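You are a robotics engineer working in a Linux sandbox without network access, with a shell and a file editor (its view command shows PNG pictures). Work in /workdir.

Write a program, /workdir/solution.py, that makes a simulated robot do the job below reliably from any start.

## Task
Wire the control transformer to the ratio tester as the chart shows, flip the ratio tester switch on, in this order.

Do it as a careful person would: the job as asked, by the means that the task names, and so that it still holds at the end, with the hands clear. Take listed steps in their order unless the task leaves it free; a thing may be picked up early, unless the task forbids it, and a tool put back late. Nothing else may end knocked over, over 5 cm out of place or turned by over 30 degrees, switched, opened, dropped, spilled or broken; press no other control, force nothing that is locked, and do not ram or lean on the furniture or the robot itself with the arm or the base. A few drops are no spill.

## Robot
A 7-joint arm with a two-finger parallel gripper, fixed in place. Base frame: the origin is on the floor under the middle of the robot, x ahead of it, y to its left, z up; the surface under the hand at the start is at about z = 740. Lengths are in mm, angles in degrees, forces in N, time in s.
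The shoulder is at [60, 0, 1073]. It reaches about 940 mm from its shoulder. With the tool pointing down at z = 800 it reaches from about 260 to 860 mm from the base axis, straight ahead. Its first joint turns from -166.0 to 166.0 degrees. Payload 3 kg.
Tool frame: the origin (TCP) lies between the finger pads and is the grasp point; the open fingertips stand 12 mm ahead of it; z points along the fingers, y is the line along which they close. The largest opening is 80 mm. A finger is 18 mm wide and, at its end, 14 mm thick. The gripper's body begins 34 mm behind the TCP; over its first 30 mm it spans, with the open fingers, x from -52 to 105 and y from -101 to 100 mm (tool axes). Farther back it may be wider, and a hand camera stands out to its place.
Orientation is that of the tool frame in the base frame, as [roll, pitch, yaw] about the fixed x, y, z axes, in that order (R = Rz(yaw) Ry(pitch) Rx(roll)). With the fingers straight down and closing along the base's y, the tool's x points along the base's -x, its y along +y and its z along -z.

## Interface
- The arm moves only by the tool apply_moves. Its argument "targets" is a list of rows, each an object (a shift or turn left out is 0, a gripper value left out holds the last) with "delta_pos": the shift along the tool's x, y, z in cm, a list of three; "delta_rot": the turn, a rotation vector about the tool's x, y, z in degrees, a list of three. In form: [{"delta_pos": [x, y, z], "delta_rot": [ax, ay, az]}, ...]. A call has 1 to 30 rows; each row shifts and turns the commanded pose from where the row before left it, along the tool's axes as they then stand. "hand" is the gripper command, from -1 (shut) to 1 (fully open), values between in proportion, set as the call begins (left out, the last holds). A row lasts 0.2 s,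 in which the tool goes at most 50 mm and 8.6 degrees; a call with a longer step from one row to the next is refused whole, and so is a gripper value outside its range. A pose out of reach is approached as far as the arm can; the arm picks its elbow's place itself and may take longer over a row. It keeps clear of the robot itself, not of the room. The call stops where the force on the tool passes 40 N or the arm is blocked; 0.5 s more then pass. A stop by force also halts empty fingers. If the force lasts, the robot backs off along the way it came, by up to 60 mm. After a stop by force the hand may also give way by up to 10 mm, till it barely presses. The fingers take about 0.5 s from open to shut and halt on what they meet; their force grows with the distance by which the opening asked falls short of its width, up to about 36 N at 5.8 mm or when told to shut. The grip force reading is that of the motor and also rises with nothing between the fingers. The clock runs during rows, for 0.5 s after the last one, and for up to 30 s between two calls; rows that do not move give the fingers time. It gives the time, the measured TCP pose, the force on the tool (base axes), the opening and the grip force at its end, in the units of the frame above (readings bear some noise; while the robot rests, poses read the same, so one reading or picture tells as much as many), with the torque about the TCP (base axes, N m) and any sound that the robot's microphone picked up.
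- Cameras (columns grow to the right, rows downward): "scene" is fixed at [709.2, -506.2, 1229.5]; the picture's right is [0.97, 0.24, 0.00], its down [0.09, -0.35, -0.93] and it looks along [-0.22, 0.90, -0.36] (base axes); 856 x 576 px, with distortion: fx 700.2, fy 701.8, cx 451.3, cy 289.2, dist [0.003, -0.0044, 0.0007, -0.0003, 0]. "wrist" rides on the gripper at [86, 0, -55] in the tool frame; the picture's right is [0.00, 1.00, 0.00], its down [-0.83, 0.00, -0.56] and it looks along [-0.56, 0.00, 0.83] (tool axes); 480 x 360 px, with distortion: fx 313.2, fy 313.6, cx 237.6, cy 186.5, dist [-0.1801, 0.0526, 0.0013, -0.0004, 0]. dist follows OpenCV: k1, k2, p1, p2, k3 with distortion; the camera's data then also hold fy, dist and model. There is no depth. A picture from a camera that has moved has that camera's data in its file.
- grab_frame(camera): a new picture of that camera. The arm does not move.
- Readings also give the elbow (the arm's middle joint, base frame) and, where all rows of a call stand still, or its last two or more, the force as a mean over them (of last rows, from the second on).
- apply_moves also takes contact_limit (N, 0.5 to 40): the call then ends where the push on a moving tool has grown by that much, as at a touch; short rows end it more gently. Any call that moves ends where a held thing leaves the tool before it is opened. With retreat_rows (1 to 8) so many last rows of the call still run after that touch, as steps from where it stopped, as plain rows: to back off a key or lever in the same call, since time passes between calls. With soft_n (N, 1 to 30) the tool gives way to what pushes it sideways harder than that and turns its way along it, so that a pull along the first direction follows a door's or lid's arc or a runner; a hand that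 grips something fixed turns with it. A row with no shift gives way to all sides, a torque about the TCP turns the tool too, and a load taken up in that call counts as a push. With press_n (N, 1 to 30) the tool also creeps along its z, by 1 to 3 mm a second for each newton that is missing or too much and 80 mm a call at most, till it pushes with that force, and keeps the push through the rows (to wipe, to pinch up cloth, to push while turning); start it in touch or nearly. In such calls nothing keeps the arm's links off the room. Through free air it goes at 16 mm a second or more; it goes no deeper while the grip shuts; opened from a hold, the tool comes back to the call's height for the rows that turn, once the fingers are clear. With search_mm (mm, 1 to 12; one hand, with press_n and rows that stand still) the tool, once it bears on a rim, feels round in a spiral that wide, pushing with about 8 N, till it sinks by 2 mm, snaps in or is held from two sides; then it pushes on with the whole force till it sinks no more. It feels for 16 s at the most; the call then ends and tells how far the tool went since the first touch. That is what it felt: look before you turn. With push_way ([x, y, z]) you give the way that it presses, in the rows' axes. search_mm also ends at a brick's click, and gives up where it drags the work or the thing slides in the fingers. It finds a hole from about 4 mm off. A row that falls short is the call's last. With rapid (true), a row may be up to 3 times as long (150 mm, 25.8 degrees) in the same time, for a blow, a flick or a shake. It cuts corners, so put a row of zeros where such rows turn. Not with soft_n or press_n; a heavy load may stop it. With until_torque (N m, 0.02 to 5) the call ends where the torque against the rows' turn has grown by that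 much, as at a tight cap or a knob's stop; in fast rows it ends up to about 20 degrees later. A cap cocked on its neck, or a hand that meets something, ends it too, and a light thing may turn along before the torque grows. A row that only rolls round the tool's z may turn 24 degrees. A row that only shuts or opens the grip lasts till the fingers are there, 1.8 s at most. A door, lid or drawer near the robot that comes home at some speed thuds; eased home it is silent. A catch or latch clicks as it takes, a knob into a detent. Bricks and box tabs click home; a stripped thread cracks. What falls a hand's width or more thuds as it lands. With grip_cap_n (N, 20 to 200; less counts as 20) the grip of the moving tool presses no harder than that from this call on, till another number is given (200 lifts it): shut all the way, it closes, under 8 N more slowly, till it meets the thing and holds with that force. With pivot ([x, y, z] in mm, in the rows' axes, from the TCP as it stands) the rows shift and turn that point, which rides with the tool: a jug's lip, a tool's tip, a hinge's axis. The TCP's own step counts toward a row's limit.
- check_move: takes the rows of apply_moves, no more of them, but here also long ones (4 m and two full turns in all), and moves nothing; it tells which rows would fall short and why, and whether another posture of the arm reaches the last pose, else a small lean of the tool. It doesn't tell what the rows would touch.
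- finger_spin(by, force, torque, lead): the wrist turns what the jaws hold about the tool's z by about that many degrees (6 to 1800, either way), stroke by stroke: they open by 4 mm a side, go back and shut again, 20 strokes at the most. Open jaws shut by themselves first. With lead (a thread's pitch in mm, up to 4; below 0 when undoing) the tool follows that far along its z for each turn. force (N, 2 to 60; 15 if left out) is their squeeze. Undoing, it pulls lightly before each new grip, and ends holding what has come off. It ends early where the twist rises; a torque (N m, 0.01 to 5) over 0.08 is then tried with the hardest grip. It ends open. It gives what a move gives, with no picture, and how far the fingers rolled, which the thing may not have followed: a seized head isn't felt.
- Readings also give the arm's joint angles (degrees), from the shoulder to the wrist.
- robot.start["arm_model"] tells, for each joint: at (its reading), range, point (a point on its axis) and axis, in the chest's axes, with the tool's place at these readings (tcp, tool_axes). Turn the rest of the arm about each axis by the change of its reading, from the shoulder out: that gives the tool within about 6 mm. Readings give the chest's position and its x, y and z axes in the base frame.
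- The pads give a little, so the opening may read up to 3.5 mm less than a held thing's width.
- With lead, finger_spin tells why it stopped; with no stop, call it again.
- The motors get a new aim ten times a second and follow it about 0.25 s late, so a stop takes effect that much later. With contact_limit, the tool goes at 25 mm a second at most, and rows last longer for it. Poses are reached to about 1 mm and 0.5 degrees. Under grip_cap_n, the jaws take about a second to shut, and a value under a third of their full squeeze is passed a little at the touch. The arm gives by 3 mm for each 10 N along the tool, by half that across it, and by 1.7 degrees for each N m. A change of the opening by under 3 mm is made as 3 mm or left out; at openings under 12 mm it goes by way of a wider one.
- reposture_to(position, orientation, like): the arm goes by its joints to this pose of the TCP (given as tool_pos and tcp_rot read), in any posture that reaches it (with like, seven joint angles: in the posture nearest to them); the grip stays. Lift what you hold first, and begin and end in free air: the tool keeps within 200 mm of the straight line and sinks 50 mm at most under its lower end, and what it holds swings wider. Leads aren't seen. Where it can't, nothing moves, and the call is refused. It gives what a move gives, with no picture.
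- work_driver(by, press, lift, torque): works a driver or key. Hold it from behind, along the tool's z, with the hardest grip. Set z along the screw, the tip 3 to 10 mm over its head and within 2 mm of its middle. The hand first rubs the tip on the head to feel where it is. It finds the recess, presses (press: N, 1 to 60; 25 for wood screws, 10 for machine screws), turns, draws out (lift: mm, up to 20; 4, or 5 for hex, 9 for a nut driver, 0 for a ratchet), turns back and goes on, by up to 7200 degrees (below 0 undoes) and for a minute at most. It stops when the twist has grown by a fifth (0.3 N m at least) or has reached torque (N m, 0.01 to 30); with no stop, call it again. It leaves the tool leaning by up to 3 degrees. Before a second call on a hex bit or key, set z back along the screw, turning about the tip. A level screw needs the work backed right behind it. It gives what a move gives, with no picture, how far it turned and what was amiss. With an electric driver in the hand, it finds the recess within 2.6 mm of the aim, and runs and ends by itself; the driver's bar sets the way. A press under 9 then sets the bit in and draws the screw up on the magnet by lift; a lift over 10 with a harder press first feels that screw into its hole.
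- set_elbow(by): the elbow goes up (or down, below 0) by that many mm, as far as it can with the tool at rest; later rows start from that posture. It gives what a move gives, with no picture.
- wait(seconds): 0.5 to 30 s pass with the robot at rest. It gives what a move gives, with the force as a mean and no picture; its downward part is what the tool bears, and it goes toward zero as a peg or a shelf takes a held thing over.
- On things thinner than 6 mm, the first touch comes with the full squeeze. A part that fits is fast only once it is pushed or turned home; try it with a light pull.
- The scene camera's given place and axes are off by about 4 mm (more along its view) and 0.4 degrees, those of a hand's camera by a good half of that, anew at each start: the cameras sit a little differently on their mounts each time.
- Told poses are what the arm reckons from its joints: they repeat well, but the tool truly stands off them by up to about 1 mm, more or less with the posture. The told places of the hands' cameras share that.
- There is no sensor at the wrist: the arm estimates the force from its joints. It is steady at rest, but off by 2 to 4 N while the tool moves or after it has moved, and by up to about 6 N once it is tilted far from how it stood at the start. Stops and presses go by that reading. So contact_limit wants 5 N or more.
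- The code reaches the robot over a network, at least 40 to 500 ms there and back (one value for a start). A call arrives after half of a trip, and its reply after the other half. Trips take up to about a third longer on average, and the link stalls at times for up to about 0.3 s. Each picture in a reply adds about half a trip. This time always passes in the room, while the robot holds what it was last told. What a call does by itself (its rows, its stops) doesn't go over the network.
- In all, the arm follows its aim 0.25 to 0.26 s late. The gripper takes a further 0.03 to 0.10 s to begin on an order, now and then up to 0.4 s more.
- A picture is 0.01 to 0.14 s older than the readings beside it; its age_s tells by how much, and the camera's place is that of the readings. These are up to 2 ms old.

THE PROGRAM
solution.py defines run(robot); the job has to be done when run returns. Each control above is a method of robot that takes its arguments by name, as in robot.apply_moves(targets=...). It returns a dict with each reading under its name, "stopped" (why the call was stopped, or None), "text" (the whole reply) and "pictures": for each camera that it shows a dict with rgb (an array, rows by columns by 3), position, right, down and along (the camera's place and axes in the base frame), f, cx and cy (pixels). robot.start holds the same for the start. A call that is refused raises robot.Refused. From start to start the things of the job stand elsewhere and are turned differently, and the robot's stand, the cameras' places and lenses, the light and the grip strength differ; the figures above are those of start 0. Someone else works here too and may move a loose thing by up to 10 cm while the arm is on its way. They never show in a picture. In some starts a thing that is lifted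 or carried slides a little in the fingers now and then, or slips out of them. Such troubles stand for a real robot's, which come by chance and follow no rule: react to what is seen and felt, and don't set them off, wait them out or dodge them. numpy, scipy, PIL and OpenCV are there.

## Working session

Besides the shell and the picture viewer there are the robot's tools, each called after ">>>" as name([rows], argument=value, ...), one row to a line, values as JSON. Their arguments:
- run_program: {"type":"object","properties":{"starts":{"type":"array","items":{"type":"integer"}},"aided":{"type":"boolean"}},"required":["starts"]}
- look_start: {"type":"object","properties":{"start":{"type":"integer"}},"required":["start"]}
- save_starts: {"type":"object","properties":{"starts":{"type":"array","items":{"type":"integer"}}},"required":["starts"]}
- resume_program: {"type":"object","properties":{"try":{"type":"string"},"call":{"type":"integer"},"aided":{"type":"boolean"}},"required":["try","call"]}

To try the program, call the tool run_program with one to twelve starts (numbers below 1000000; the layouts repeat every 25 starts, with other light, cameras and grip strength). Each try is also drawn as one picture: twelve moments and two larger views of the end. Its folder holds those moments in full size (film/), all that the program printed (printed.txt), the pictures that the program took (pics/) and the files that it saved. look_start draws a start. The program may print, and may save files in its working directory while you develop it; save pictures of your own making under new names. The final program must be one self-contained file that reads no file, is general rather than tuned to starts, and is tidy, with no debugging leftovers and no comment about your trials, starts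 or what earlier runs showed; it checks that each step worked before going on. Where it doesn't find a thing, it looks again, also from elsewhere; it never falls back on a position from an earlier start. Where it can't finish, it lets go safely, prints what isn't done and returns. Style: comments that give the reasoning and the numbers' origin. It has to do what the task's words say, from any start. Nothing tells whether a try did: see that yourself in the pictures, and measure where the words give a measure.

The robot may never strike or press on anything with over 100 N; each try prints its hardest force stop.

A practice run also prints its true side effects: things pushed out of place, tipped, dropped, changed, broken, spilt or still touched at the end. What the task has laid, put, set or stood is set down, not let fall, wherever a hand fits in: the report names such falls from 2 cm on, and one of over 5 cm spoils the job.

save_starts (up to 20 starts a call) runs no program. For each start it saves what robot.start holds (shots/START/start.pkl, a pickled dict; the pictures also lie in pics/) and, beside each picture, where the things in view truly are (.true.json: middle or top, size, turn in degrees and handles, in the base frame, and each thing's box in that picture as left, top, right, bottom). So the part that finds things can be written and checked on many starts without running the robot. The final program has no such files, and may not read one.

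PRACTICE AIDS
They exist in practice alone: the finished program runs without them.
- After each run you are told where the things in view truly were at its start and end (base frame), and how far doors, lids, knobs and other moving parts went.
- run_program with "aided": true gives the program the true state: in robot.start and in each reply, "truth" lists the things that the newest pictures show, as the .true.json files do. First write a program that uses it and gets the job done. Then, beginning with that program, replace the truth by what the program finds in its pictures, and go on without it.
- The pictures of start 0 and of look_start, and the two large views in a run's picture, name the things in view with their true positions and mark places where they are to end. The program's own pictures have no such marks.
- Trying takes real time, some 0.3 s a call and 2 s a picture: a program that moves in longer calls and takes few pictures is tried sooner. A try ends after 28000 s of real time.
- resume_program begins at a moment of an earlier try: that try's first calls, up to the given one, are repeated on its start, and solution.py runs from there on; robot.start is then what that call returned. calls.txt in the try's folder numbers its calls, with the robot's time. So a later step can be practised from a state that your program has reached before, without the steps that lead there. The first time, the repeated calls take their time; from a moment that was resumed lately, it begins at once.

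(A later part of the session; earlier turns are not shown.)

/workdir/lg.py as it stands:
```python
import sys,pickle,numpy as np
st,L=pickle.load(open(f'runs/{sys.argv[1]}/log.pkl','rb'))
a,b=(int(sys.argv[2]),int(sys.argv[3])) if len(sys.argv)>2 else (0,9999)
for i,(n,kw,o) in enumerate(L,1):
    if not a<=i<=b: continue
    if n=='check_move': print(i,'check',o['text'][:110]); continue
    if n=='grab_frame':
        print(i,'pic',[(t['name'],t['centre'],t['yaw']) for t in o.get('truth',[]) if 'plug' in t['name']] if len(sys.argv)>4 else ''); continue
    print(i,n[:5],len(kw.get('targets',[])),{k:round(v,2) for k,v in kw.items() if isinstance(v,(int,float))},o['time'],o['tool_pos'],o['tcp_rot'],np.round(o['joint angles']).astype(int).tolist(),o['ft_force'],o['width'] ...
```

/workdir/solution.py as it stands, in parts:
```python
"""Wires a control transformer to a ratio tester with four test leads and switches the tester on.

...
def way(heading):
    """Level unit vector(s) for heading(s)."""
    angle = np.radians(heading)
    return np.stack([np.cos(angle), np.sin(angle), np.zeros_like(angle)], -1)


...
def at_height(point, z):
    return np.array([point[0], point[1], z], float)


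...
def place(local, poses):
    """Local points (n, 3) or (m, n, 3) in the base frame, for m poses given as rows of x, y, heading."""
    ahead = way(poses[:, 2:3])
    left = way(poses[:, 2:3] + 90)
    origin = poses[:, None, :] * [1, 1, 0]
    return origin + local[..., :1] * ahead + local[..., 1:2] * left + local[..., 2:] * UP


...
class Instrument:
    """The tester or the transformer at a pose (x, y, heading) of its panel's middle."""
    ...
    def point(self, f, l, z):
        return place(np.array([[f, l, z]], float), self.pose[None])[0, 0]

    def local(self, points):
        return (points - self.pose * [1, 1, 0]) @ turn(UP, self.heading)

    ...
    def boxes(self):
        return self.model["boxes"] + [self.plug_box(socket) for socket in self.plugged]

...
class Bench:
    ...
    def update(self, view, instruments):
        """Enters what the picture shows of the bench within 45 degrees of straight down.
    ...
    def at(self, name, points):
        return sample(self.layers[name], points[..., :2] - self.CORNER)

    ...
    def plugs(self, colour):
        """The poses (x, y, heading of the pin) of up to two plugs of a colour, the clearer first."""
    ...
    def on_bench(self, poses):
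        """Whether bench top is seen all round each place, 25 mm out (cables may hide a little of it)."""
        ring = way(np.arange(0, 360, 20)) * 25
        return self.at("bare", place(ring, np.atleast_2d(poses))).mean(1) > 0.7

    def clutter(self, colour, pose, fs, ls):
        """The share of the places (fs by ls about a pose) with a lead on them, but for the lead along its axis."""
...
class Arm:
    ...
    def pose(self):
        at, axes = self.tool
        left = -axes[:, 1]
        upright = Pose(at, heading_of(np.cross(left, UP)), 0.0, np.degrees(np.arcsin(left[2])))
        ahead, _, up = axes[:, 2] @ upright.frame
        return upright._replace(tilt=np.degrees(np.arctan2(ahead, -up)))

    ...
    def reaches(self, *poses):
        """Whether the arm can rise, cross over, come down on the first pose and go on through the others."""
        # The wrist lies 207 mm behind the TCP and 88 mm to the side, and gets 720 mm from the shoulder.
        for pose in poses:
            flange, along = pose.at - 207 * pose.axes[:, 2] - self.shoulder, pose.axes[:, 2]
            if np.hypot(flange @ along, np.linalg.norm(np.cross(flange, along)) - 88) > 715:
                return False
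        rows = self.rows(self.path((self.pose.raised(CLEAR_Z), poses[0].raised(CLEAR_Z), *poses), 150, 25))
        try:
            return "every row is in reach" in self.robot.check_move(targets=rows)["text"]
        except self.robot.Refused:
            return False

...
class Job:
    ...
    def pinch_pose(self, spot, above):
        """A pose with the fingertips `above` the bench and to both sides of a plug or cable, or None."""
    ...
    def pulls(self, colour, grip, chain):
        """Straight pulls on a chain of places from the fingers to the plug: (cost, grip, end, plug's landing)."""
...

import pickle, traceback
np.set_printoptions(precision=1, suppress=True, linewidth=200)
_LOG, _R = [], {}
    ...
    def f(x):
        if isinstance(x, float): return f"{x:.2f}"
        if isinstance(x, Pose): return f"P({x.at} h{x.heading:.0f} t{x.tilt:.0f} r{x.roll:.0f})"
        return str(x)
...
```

```bash
cd /workdir; python lg.py 015_start7 112 136 | grep -v -E "check|pic" | cut -c1-170; python lg.py 015_start8 168 190 | grep -v -E "check|pic" | cut -c1-170;  python lg.py 015_start8 336 344 | grep -v -E "check|pic" | cut -c1-170; grep -A12 "travel short" runs/015_start8/notes.txt | head -24 | cut -c1-260
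```

```text
112 apply 1 {} 194.9 [464.4, 404.5, 800.6] [-180.0, -25.0, 15.8] [-20, 61, 66, 126, -108, 54, -83] [-1.2, 1.6, 1.5] 12.2  
113 apply 7 {'contact_limit': 12} 197.1 [472.2, 406.7, 799.8] [180.0, -24.9, 15.8] [-20, 61, 66, 124, -107, 54, -84] [-4.4, -2.1, 0.7] 12.2  
114 apply 5 {} 198.9 [476.6, 408.0, 800.0] [179.9, -24.7, 15.7] [-20, 61, 65, 124, -106, 54, -85] [-11.2, -6.5, 1.0] 12.2  
115 apply 4 {} 200.5 [477.7, 408.2, 800.2] [179.9, -24.6, 15.8] [-20, 61, 65, 123, -106, 54, -85] [-14.9, -7.7, 1.2] 12.2  
116 apply 4 {} 202.1 [480.8, 408.9, 799.9] [179.9, -24.7, 15.8] [-19, 62, 65, 123, -106, 54, -85] [-12.4, -6.7, 1.1] 12.2  snap
117 apply 1 {} 203.1 [480.8, 408.8, 799.9] [179.9, -24.6, 15.9] [-19, 61, 65, 123, -106, 53, -85] [-3.9, -1.1, 0.6] 12.2  
118 apply 1 {'hand': -0.53} 204.4 [480.9, 408.8, 799.9] [179.9, -24.6, 15.9] [-19, 61, 65, 123, -106, 53, -85] [-0.8, -0.1, 0.8] 19.1  
119 apply 5 {} 206.2 [478.2, 407.9, 890.6] [179.9, -24.6, 15.9] [-27, 55, 76, 126, -95, 56, -91] [-1.4, 0.5, 1.0] 19.1  
121 apply 10 {'hand': 1.0} 210.5 [713.5, 175.7, 1029.9] [180.0, -29.9, 10.0] [-55, 56, 85, 111, -83, 53, -128] [-1.0, 0.0, 1.0] 79.5  
125 apply 5 {'hand': 1.0} 214.7 [650.8, 209.0, 889.7] [179.8, -30.1, 14.4] [-50, 60, 73, 121, -102, 44, -114] [-0.6, 1.5, 0.9] 79.5  
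129 apply 30 {'hand': np.float64(-0.35)} 223.0 [693.0, 220.1, 889.6] [179.9, -1.0, 178.5] [-31, 58, 65, 94, -56, 67, 50] [-1.6, 1.2, 2.7] 26.4  
130 apply 1 {'hand': np.float64(-0.35)} 224.0 [694.3, 221.1, 889.5] [179.9, -0.1, 172.3] [-30, 57, 64, 95, -56, 66, 57] [-1.9, -0.3, 1.1] 26.4  
131 apply 4 {} 225.7 [694.6, 221.5, 769.5] [179.9, -0.1, 172.3] [-25, 67, 55, 92, -64, 57, 59] [-1.8, 1.6, 2.4] 26.4  
132 apply 3 {} 227.1 [695.8, 221.2, 765.0] [-179.6, 0.0, 172.2] [-24, 67, 54, 91, -64, 58, 59] [-2.4, 0.7, 17.6] 26.4  
133 apply 2 {} 228.3 [696.8, 221.7, 765.1] [-179.6, 0.2, 171.8] [-24, 67, 54, 91, -64, 57, 60] [-1.6, 0.7, 17.1] 26.4  
134 apply 1 {'hand': -0.09} 230.1 [696.6, 221.6, 765.0] [-179.4, 0.2, 171.8] [-24, 67, 54, 91, -64, 57, 60] [-0.9, 0.7, 2.2] 36.2  
135 apply 4 {} 231.9 [696.5, 221.1, 888.0] [-179.7, 0.2, 171.8] [-30, 57, 63, 94, -56, 66, 57] [-0.5, 2.2, 2.8] 36.2  
136 apply 8 {'hand': 1.0} 234.4 [469.6, 328.8, 968.2] [-179.9, 0.3, -164.1] [-43, 44, 88, 126, -52, 64, 58] [-2.9, 0.1, 1.7] 80.0  
170 apply 2 {'hand': -0.3} 260.8 [319.1, 525.6, 890.5] [179.8, -24.9, 33.8] [-76, -44, 130, 97, -146, -33, 10] [-1.6, 0.8, 0.1] 28.2  
171 apply 4 {} 263.3 [318.6, 525.6, 768.7] [179.8, -24.9, 33.9] [-84, -53, 140, 98, -137, -22, 2] [-2.3, 1.2, 1.7] 28.2  
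172 apply 3 {} 264.7 [318.2, 526.3, 756.8] [179.8, -25.0, 33.9] [-84, -54, 141, 97, -136, -21, 2] [-0.1, 0.9, 2.2] 28.2  
173 apply 1 {'hand': -1.0} 266.0 [318.3, 526.1, 756.9] [179.8, -25.0, 34.4] [-85, -54, 141, 98, -136, -21, 1] [-0.7, 1.4, 2.1] 12.1  
174 apply 1 {} 267.0 [318.5, 524.6, 790.8] [-179.9, -25.1, 33.8] [-82, -51, 137, 99, -136, -24, 2] [-0.6, 1.1, -0.4] 12.1  
176 apply 12 {'contact_limit': 14.0} 285.2 [559.3, 308.0, 890.2] [-180.0, -32.1, 44.6] [-143, -28, 160, 116, -106, -22, -90] [-0.8, 2.1, -0.2] 12.1  
178 apply 4 {} 287.5 [604.0, 352.9, 889.4] [179.9, -26.8, 44.5] [-141, -42, 163, 85, -145, -33, -41] [-2.0, 0.4, 1.0] 12.1  
179 apply 2 {} 288.6 [602.8, 351.9, 899.3] [179.9, -27.0, 44.5] [-140, -41, 162, 85, -145, -33, -41] [-1.3, 2.0, 0.1] 12.1  
182 apply 5 {'contact_limit': 14.0} 295.4 [556.5, 322.5, 786.5] [179.8, -25.4, 43.1] [-144, -41, 164, 108, -111, -18, -80] [-2.2, 1.2, 1.3] 12.1  
183 apply 1 {} 296.6 [556.7, 322.1, 764.3] [179.9, -25.1, 43.2] [-144, -44, 164, 110, -98, -18, -94] [-0.5, -0.4, -0.1] 12.1  
184 apply 3 {'contact_limit': 6} 298.0 [556.5, 322.3, 757.0] [179.9, -25.1, 43.2] [-142, -45, 162, 112, -90, -19, -102] [0.1, 0.4, 1.9] 12.1  
185 apply 1 {'hand': -0.4} 299.2 [556.6, 322.3, 756.8] [179.9, -25.1, 43.1] [-142, -45, 162, 112, -90, -19, -102] [-1.2, 0.6, 0.4] 24.1  
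186 apply 4 {} 300.9 [556.7, 321.2, 889.6] [-180.0, -25.1, 43.1] [-125, -36, 143, 104, -123, -33, -61] [-0.8, 0.3, -0.2] 24.1  
187 apply 27 {'hand': 1.0} 302.8 [562.3, 325.8, 899.2] [-179.9, -22.0, 19.2] [-128, -37, 155, 92, -163, -33, 3] [-0.1, 1.0, 1.1] 80.1  
188 apply 2 {} 303.8 [561.3, 324.8, 910.3] [-179.6, -22.7, 19.1] [-127, -35, 154, 93, -163, -33, 3] [-0.7, 0.5, 0.6] 80.1  
189 repos 0 {} 309.7 [476.7, 276.1, 1040.2] [179.9, -0.1, -56.3] [30, -6, 3, 130, 0, 56, -90] [-0.5, 0.1, 1.0] 80.1  
190 apply 12 {} 313.0 [604.6, 360.3, 970.5] [179.9, -0.1, -135.6] [37, 24, -4, 101, 2, 55, -12] [-1.3, -0.4, 0.5] 80.1  
336 apply 28 {'hand': np.float64(-0.35)} 589.5 [568.4, 311.5, 889.8] [-179.9, -0.2, -160.0] [16, 23, 16, 117, -9, 42, 18] [-0.3, -1.0, 0.5] 25.7  
337 apply 4 {} 591.1 [569.3, 311.7, 769.1] [179.9, 0.2, -160.1] [19, 38, 11, 115, -14, 29, 21] [-0.7, -1.5, 1.1] 25.7  
338 apply 3 {} 592.5 [569.3, 311.9, 758.1] [179.9, 0.2, -160.1] [20, 39, 11, 114, -15, 28, 22] [-0.1, 0.4, 3.0] 25.7  
339 apply 1 {'hand': -1.0} 598.3 [569.6, 311.3, 757.3] [179.9, 0.2, -160.1] [20, 39, 11, 114, -15, 28, 22] [-0.7, 0.2, 1.6] 13.4  
342 apply 3 {'contact_limit': 14.0} 602.8 [559.3, 283.5, 791.2] [179.8, 1.1, -160.6] [17, 32, 12, 122, -14, 27, 20] [6.3, 1.6, 0.7] 13.8 stopped in row 3: the force on th
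343 apply 1 {'hand': -0.4} 605.3 [561.0, 282.8, 791.4] [179.8, 1.1, -160.6] [17, 32, 12, 121, -14, 27, 20] [-1.0, 0.9, 0.2] 23.6  
344 apply 3 {} 606.7 [557.6, 283.0, 889.1] [179.8, 1.2, -160.6] [14, 19, 16, 123, -8, 37, 16] [-0.2, -0.5, -0.7] 23.6  
[178|288s] travel short P([617.7 366.  890. ] h45 t25 r0) time: 287.5
tool_pos: [604.0, 352.9, 889.4]
tcp_rot: [179.9, -26.8, 44.5]
ft_force: [-2.0, 0.4, 1.0]
ft_torque: [-0.12, -0.38, -0.22]
width: 12.1
finger_force: 36.1
joint angles: [-140.6, -41.9, 163.1, 84.6, -145.4, -32.8, -41.0]
elbow: [284.0, 153.0, 1254.9]
out of reach, approached as far as the arm can: row 4 (row 4: joint 3, 6 at its end (1 is at the shoulder); short by 20.0 mm and 2.0 degrees)
joints allow a turn about the tool's z of: [160.0, -160.0]
chest position: [-0.1, -0.0, 1073.1]
chest axes: [[1.0, 0.0, 0.0], [0.0, 1.0, 0.0], [0.0, 0.0, 1.0]]
--
[187|303s] travel short P([604.4 360.4 970. ] h225 t0 r0) time: 302.8
tool_pos: [562.3, 325.8, 899.2]
tcp_rot: [-179.9, -22.0, 19.2]
ft_force: [-0.1, 1.0, 1.1]
ft_torque: [-0.23, 0.02, -0.07]
width: 80.1
finger_force: 0.0
joint angles: [-127.6, -36.8, 155.1, 92.4, -163.3, -32.8, 3.2]
elbow: [240.0, 176.1, 1280.9]
out of reach, approached as far as the arm can: row 5 (row 5: joint 5, 6 at its end (1 is at the shoulder); short by 3.0 mm and 4.0 degrees)
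```

```bash
cd /workdir; cat > rp.py <<'EOF'
# replay a run's log up to a call with that run's own program; gives the job rebuilt on the present sources
import pickle,types,numpy as np,os,cv2
from scipy.spatial.transform import Rotation
np.set_printoptions(precision=1,suppress=True,linewidth=200)
class Stop(BaseException): pass
def load(src):
    m=types.ModuleType('m'); m.note=lambda *a:None; exec(src,m.__dict__); return m
def cur():
    return load(''.join(open(f'src/{n}.py').read() for n in ('a_head','b_view','c_bench','d_arm','e_job')))
def replay(run,upto):
    st,L=pickle.load(open(f'runs/{run}/log.pkl','rb'))
    m=load(open(f'runs/{run}/solution.py').read().split('\nimport pickle, traceback')[0])
    class R:
        class Refused(Exception): pass
        start=st; n=0; free=False
        def __getattr__(s,name):
            def call(**kw):
                if s.free: assert name=='check_move'; s.checks+=1; return {'text':'every row is in reach'}
                if s.n>=upto: raise Stop
                if L[s.n][0]!=name: raise s.Refused('diverged')
                s.n+=1; o=L[s.n-1][2]
                if 'refused' in o: raise s.Refused(o['refused'])
                return o
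            return call
    r=R(); jobs=[]; init=m.Job.__init__
    def i2(s,robot): init(s,robot); jobs.append(s)
    m.Job.__init__=i2
    try: m.run(r)
    except Stop: pass
    r.free=True; r.checks=0
    return m,jobs[0],L
def upgrade(job):
    m=cur(); j=m.Job(job.arm.robot)
    j.arm.__dict__.update(job.arm.__dict__); j.bench.__dict__.update(job.bench.__dict__)
    for k in ('tester','transformer'):
        o=getattr(job,k); n=m.Instrument(m.TESTER if k=='tester' else m.TRANSFORMER,o.pose); n.plugged=set(o.plugged); setattr(j,k,n)
    j.last_seen=job.last_seen
    return m,j
def plan_image(m,job,marks=(),scale=1.0,f=(-330,200),l=(-560,420)):
    F,Lf=np.meshgrid(np.arange(f[1],f[0],-1/scale),np.arange(l[1],l[0],-1/scale),indexing='ij')
    P=m.place(np.stack([F,Lf,0*F],-1).reshape(-1,3),job.tester.pose[None]).reshape(*F.shape,3)
    im=np.repeat((60+140*job.bench.at('bare',P))[...,None],3,-1)
    for c,bgr in dict(black=(0,0,0),red=(0,0,255),yellow=(0,220,255),blue=(255,80,0)).items():
        a=job.bench.at(c,P)[...,None]; im=im*(1-a)+a*np.array(bgr)
    im=np.ascontiguousarray(np.uint8(im))
    px=lambda p:tuple(int(v) for v in ((l[1]-job.tester.local(m.at_height(p,0))[1])*scale,(f[1]-job.tester.local(m.at_height(p,0))[0])*scale))
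    for I in job.instruments:
        for f0,f1,l0,l1,t in I.boxes(): cv2.polylines(im,[np.int32([px(I.point(a,b,0)) for a,b in((f0,l0),(f0,l1),(f1,l1),(f1,l0))])],True,(255,255,255),1)
    for p,col in marks:
        cv2.circle(im,px(p),3,col,-1)
        if len(p)==3: cv2.line(im,px(p),px(m.at_height(p,0)+22*m.way(p[2])),col,1)
    return im
EOF
cat > t20.py <<'EOF'
from rp import *
ims=[]
for run,n,col in (('015_start4',47,'blue'),('015_start3',96,'blue'),('015_start3',464,'blue'),('015_start7',206,'red'),('014_start20',226,'blue')):
    m,job,L=replay(run,n); pickle.dump(1,open('/dev/null','wb'))
    m,j=upgrade(job); plug=j.bench.plugs(col)[0]
    cable=j.bench.cable(col,m.at_height(plug,0)-20*m.way(plug[2]),plug[2]+180); marks=[(p[:2],(0,160,0)) for p in cable]
    out=[]
    for i in range(3,len(cable),3):
        s=cable[i]; g=j.pinch_pose(s,0.3)
        pl=j.pulls(col,g,np.vstack([cable[i::-1],plug])) if g else []
        out.append((i,int(j.bench.on_bench(s)[0]),round(j.bench.clutter(col,s,np.arange(-13,14,2),np.arange(-27,28,2)),2),g is not None,len(pl)))
        marks+=[(p[3],(255,0,255)) for p in pl]
    print(run,n,plug,len(cable),out)
    ims.append(plan_image(m,j,marks,0.7))
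ims.append(0*ims[0])
cv2.imwrite('v/p.png',np.vstack([np.hstack(ims[i:i+2]) for i in (0,2,4)]))
EOF
time python t20.py
```

```text
015_start4 47 [525.5 279.2  61. ] 72 [(3, 1, 0.0, False, 0), (6, 1, 0.0, True, 29), (9, 1, 0.0, True, 26), (12, 1, 0.0, True, 24), (15, 1, 0.02, True, 18), (18, 1, 0.04, True, 14), (21, 1, 0.07, True, 10), (24, 1, 0.02, True, 6), (27, 1, 0.0, True, 0), (30, 1, 0.0, True, 0), (33, 1, 0.0, True, 0), (36, 1, 0.0, True, 0), (39, 1, 0.0, True, 0), (42, 1, 0.0, True, 0), (45, 1, 0.0, True, 0), (48, 1, 0.0, True, 0), (51, 1, 0.02, True, 0), (54, 1, 0.06, True, 0), (57, 1, 0.1, True, 0), (60, 1, 0.02, True, 0), (63, 1, 0.0, True, 0), (66, 1, 0.0, True, 0), (69, 1, 0.0, True, 0)]
015_start3 96 [590.  350.2  44. ] 69 [(3, 1, 0.1, False, 0), (6, 1, 0.1, True, 30), (9, 1, 0.11, True, 24), (12, 1, 0.07, True, 22), (15, 1, 0.07, False, 0), (18, 1, 0.08, True, 9), (21, 1, 0.06, True, 8), (24, 1, 0.14, True, 5), (27, 1, 0.17, True, 4), (30, 1, 0.05, True, 2), (33, 1, 0.0, True, 0), (36, 1, 0.0, True, 0), (39, 1, 0.01, True, 0), (42, 1, 0.0, True, 0), (45, 1, 0.11, True, 0), (48, 1, 0.12, True, 0), (51, 1, 0.12, True, 0), (54, 1, 0.18, True, 0), (57, 1, 0.03, True, 0), (60, 1, 0.0, True, 0), (63, 1, 0.0, True, 0), (66, 1, 0.0, True, 0)]
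015_start3 464 [546.8 301.8  48. ] 30 [(3, 1, 0.1, False, 0), (6, 1, 0.11, False, 0), (9, 1, 0.18, True, 13), (12, 1, 0.18, True, 10), (15, 1, 0.16, True, 10), (18, 1, 0.12, True, 2), (21, 0, 0.07, True, 1), (24, 1, 0.17, True, 0), (27, 0, 0.22, True, 0)]
015_start7 206 [605.  250.5  -2. ] 10 [(3, 1, 0.0, False, 0), (6, 1, 0.0, False, 0), (9, 1, 0.0, False, 0)]
014_start20 226 [325.  487.5 102. ] 72 [(3, 1, 0.17, True, 24), (6, 1, 0.11, True, 24), (9, 1, 0.08, True, 24), (12, 1, 0.04, True, 17), (15, 1, 0.1, True, 14), (18, 1, 0.15, True, 14), (21, 1, 0.11, True, 8), (24, 1, 0.02, True, 2), (27, 0, 0.0, True, 0), (30, 0, 0.0, True, 0), (33, 0, 0.0, True, 0), (36, 0, 0.0, True, 0), (39, 1, 0.0, True, 0), (42, 1, 0.0, True, 0), (45, 1, 0.0, True, 0), (48, 1, 0.0, True, 0), (51, 1, 0.02, True, 0), (54, 1, 0.05, True, 0), (57, 1, 0.18, True, 0), (60, 0, 0.21, True, 0), (63, 0, 0.33, True, 0), (66, 0, 0.34, True, 0), (69, 1, 0.07, True, 0)]
real	0m37.566s
user	0m36.498s
sys	0m0.990s
```

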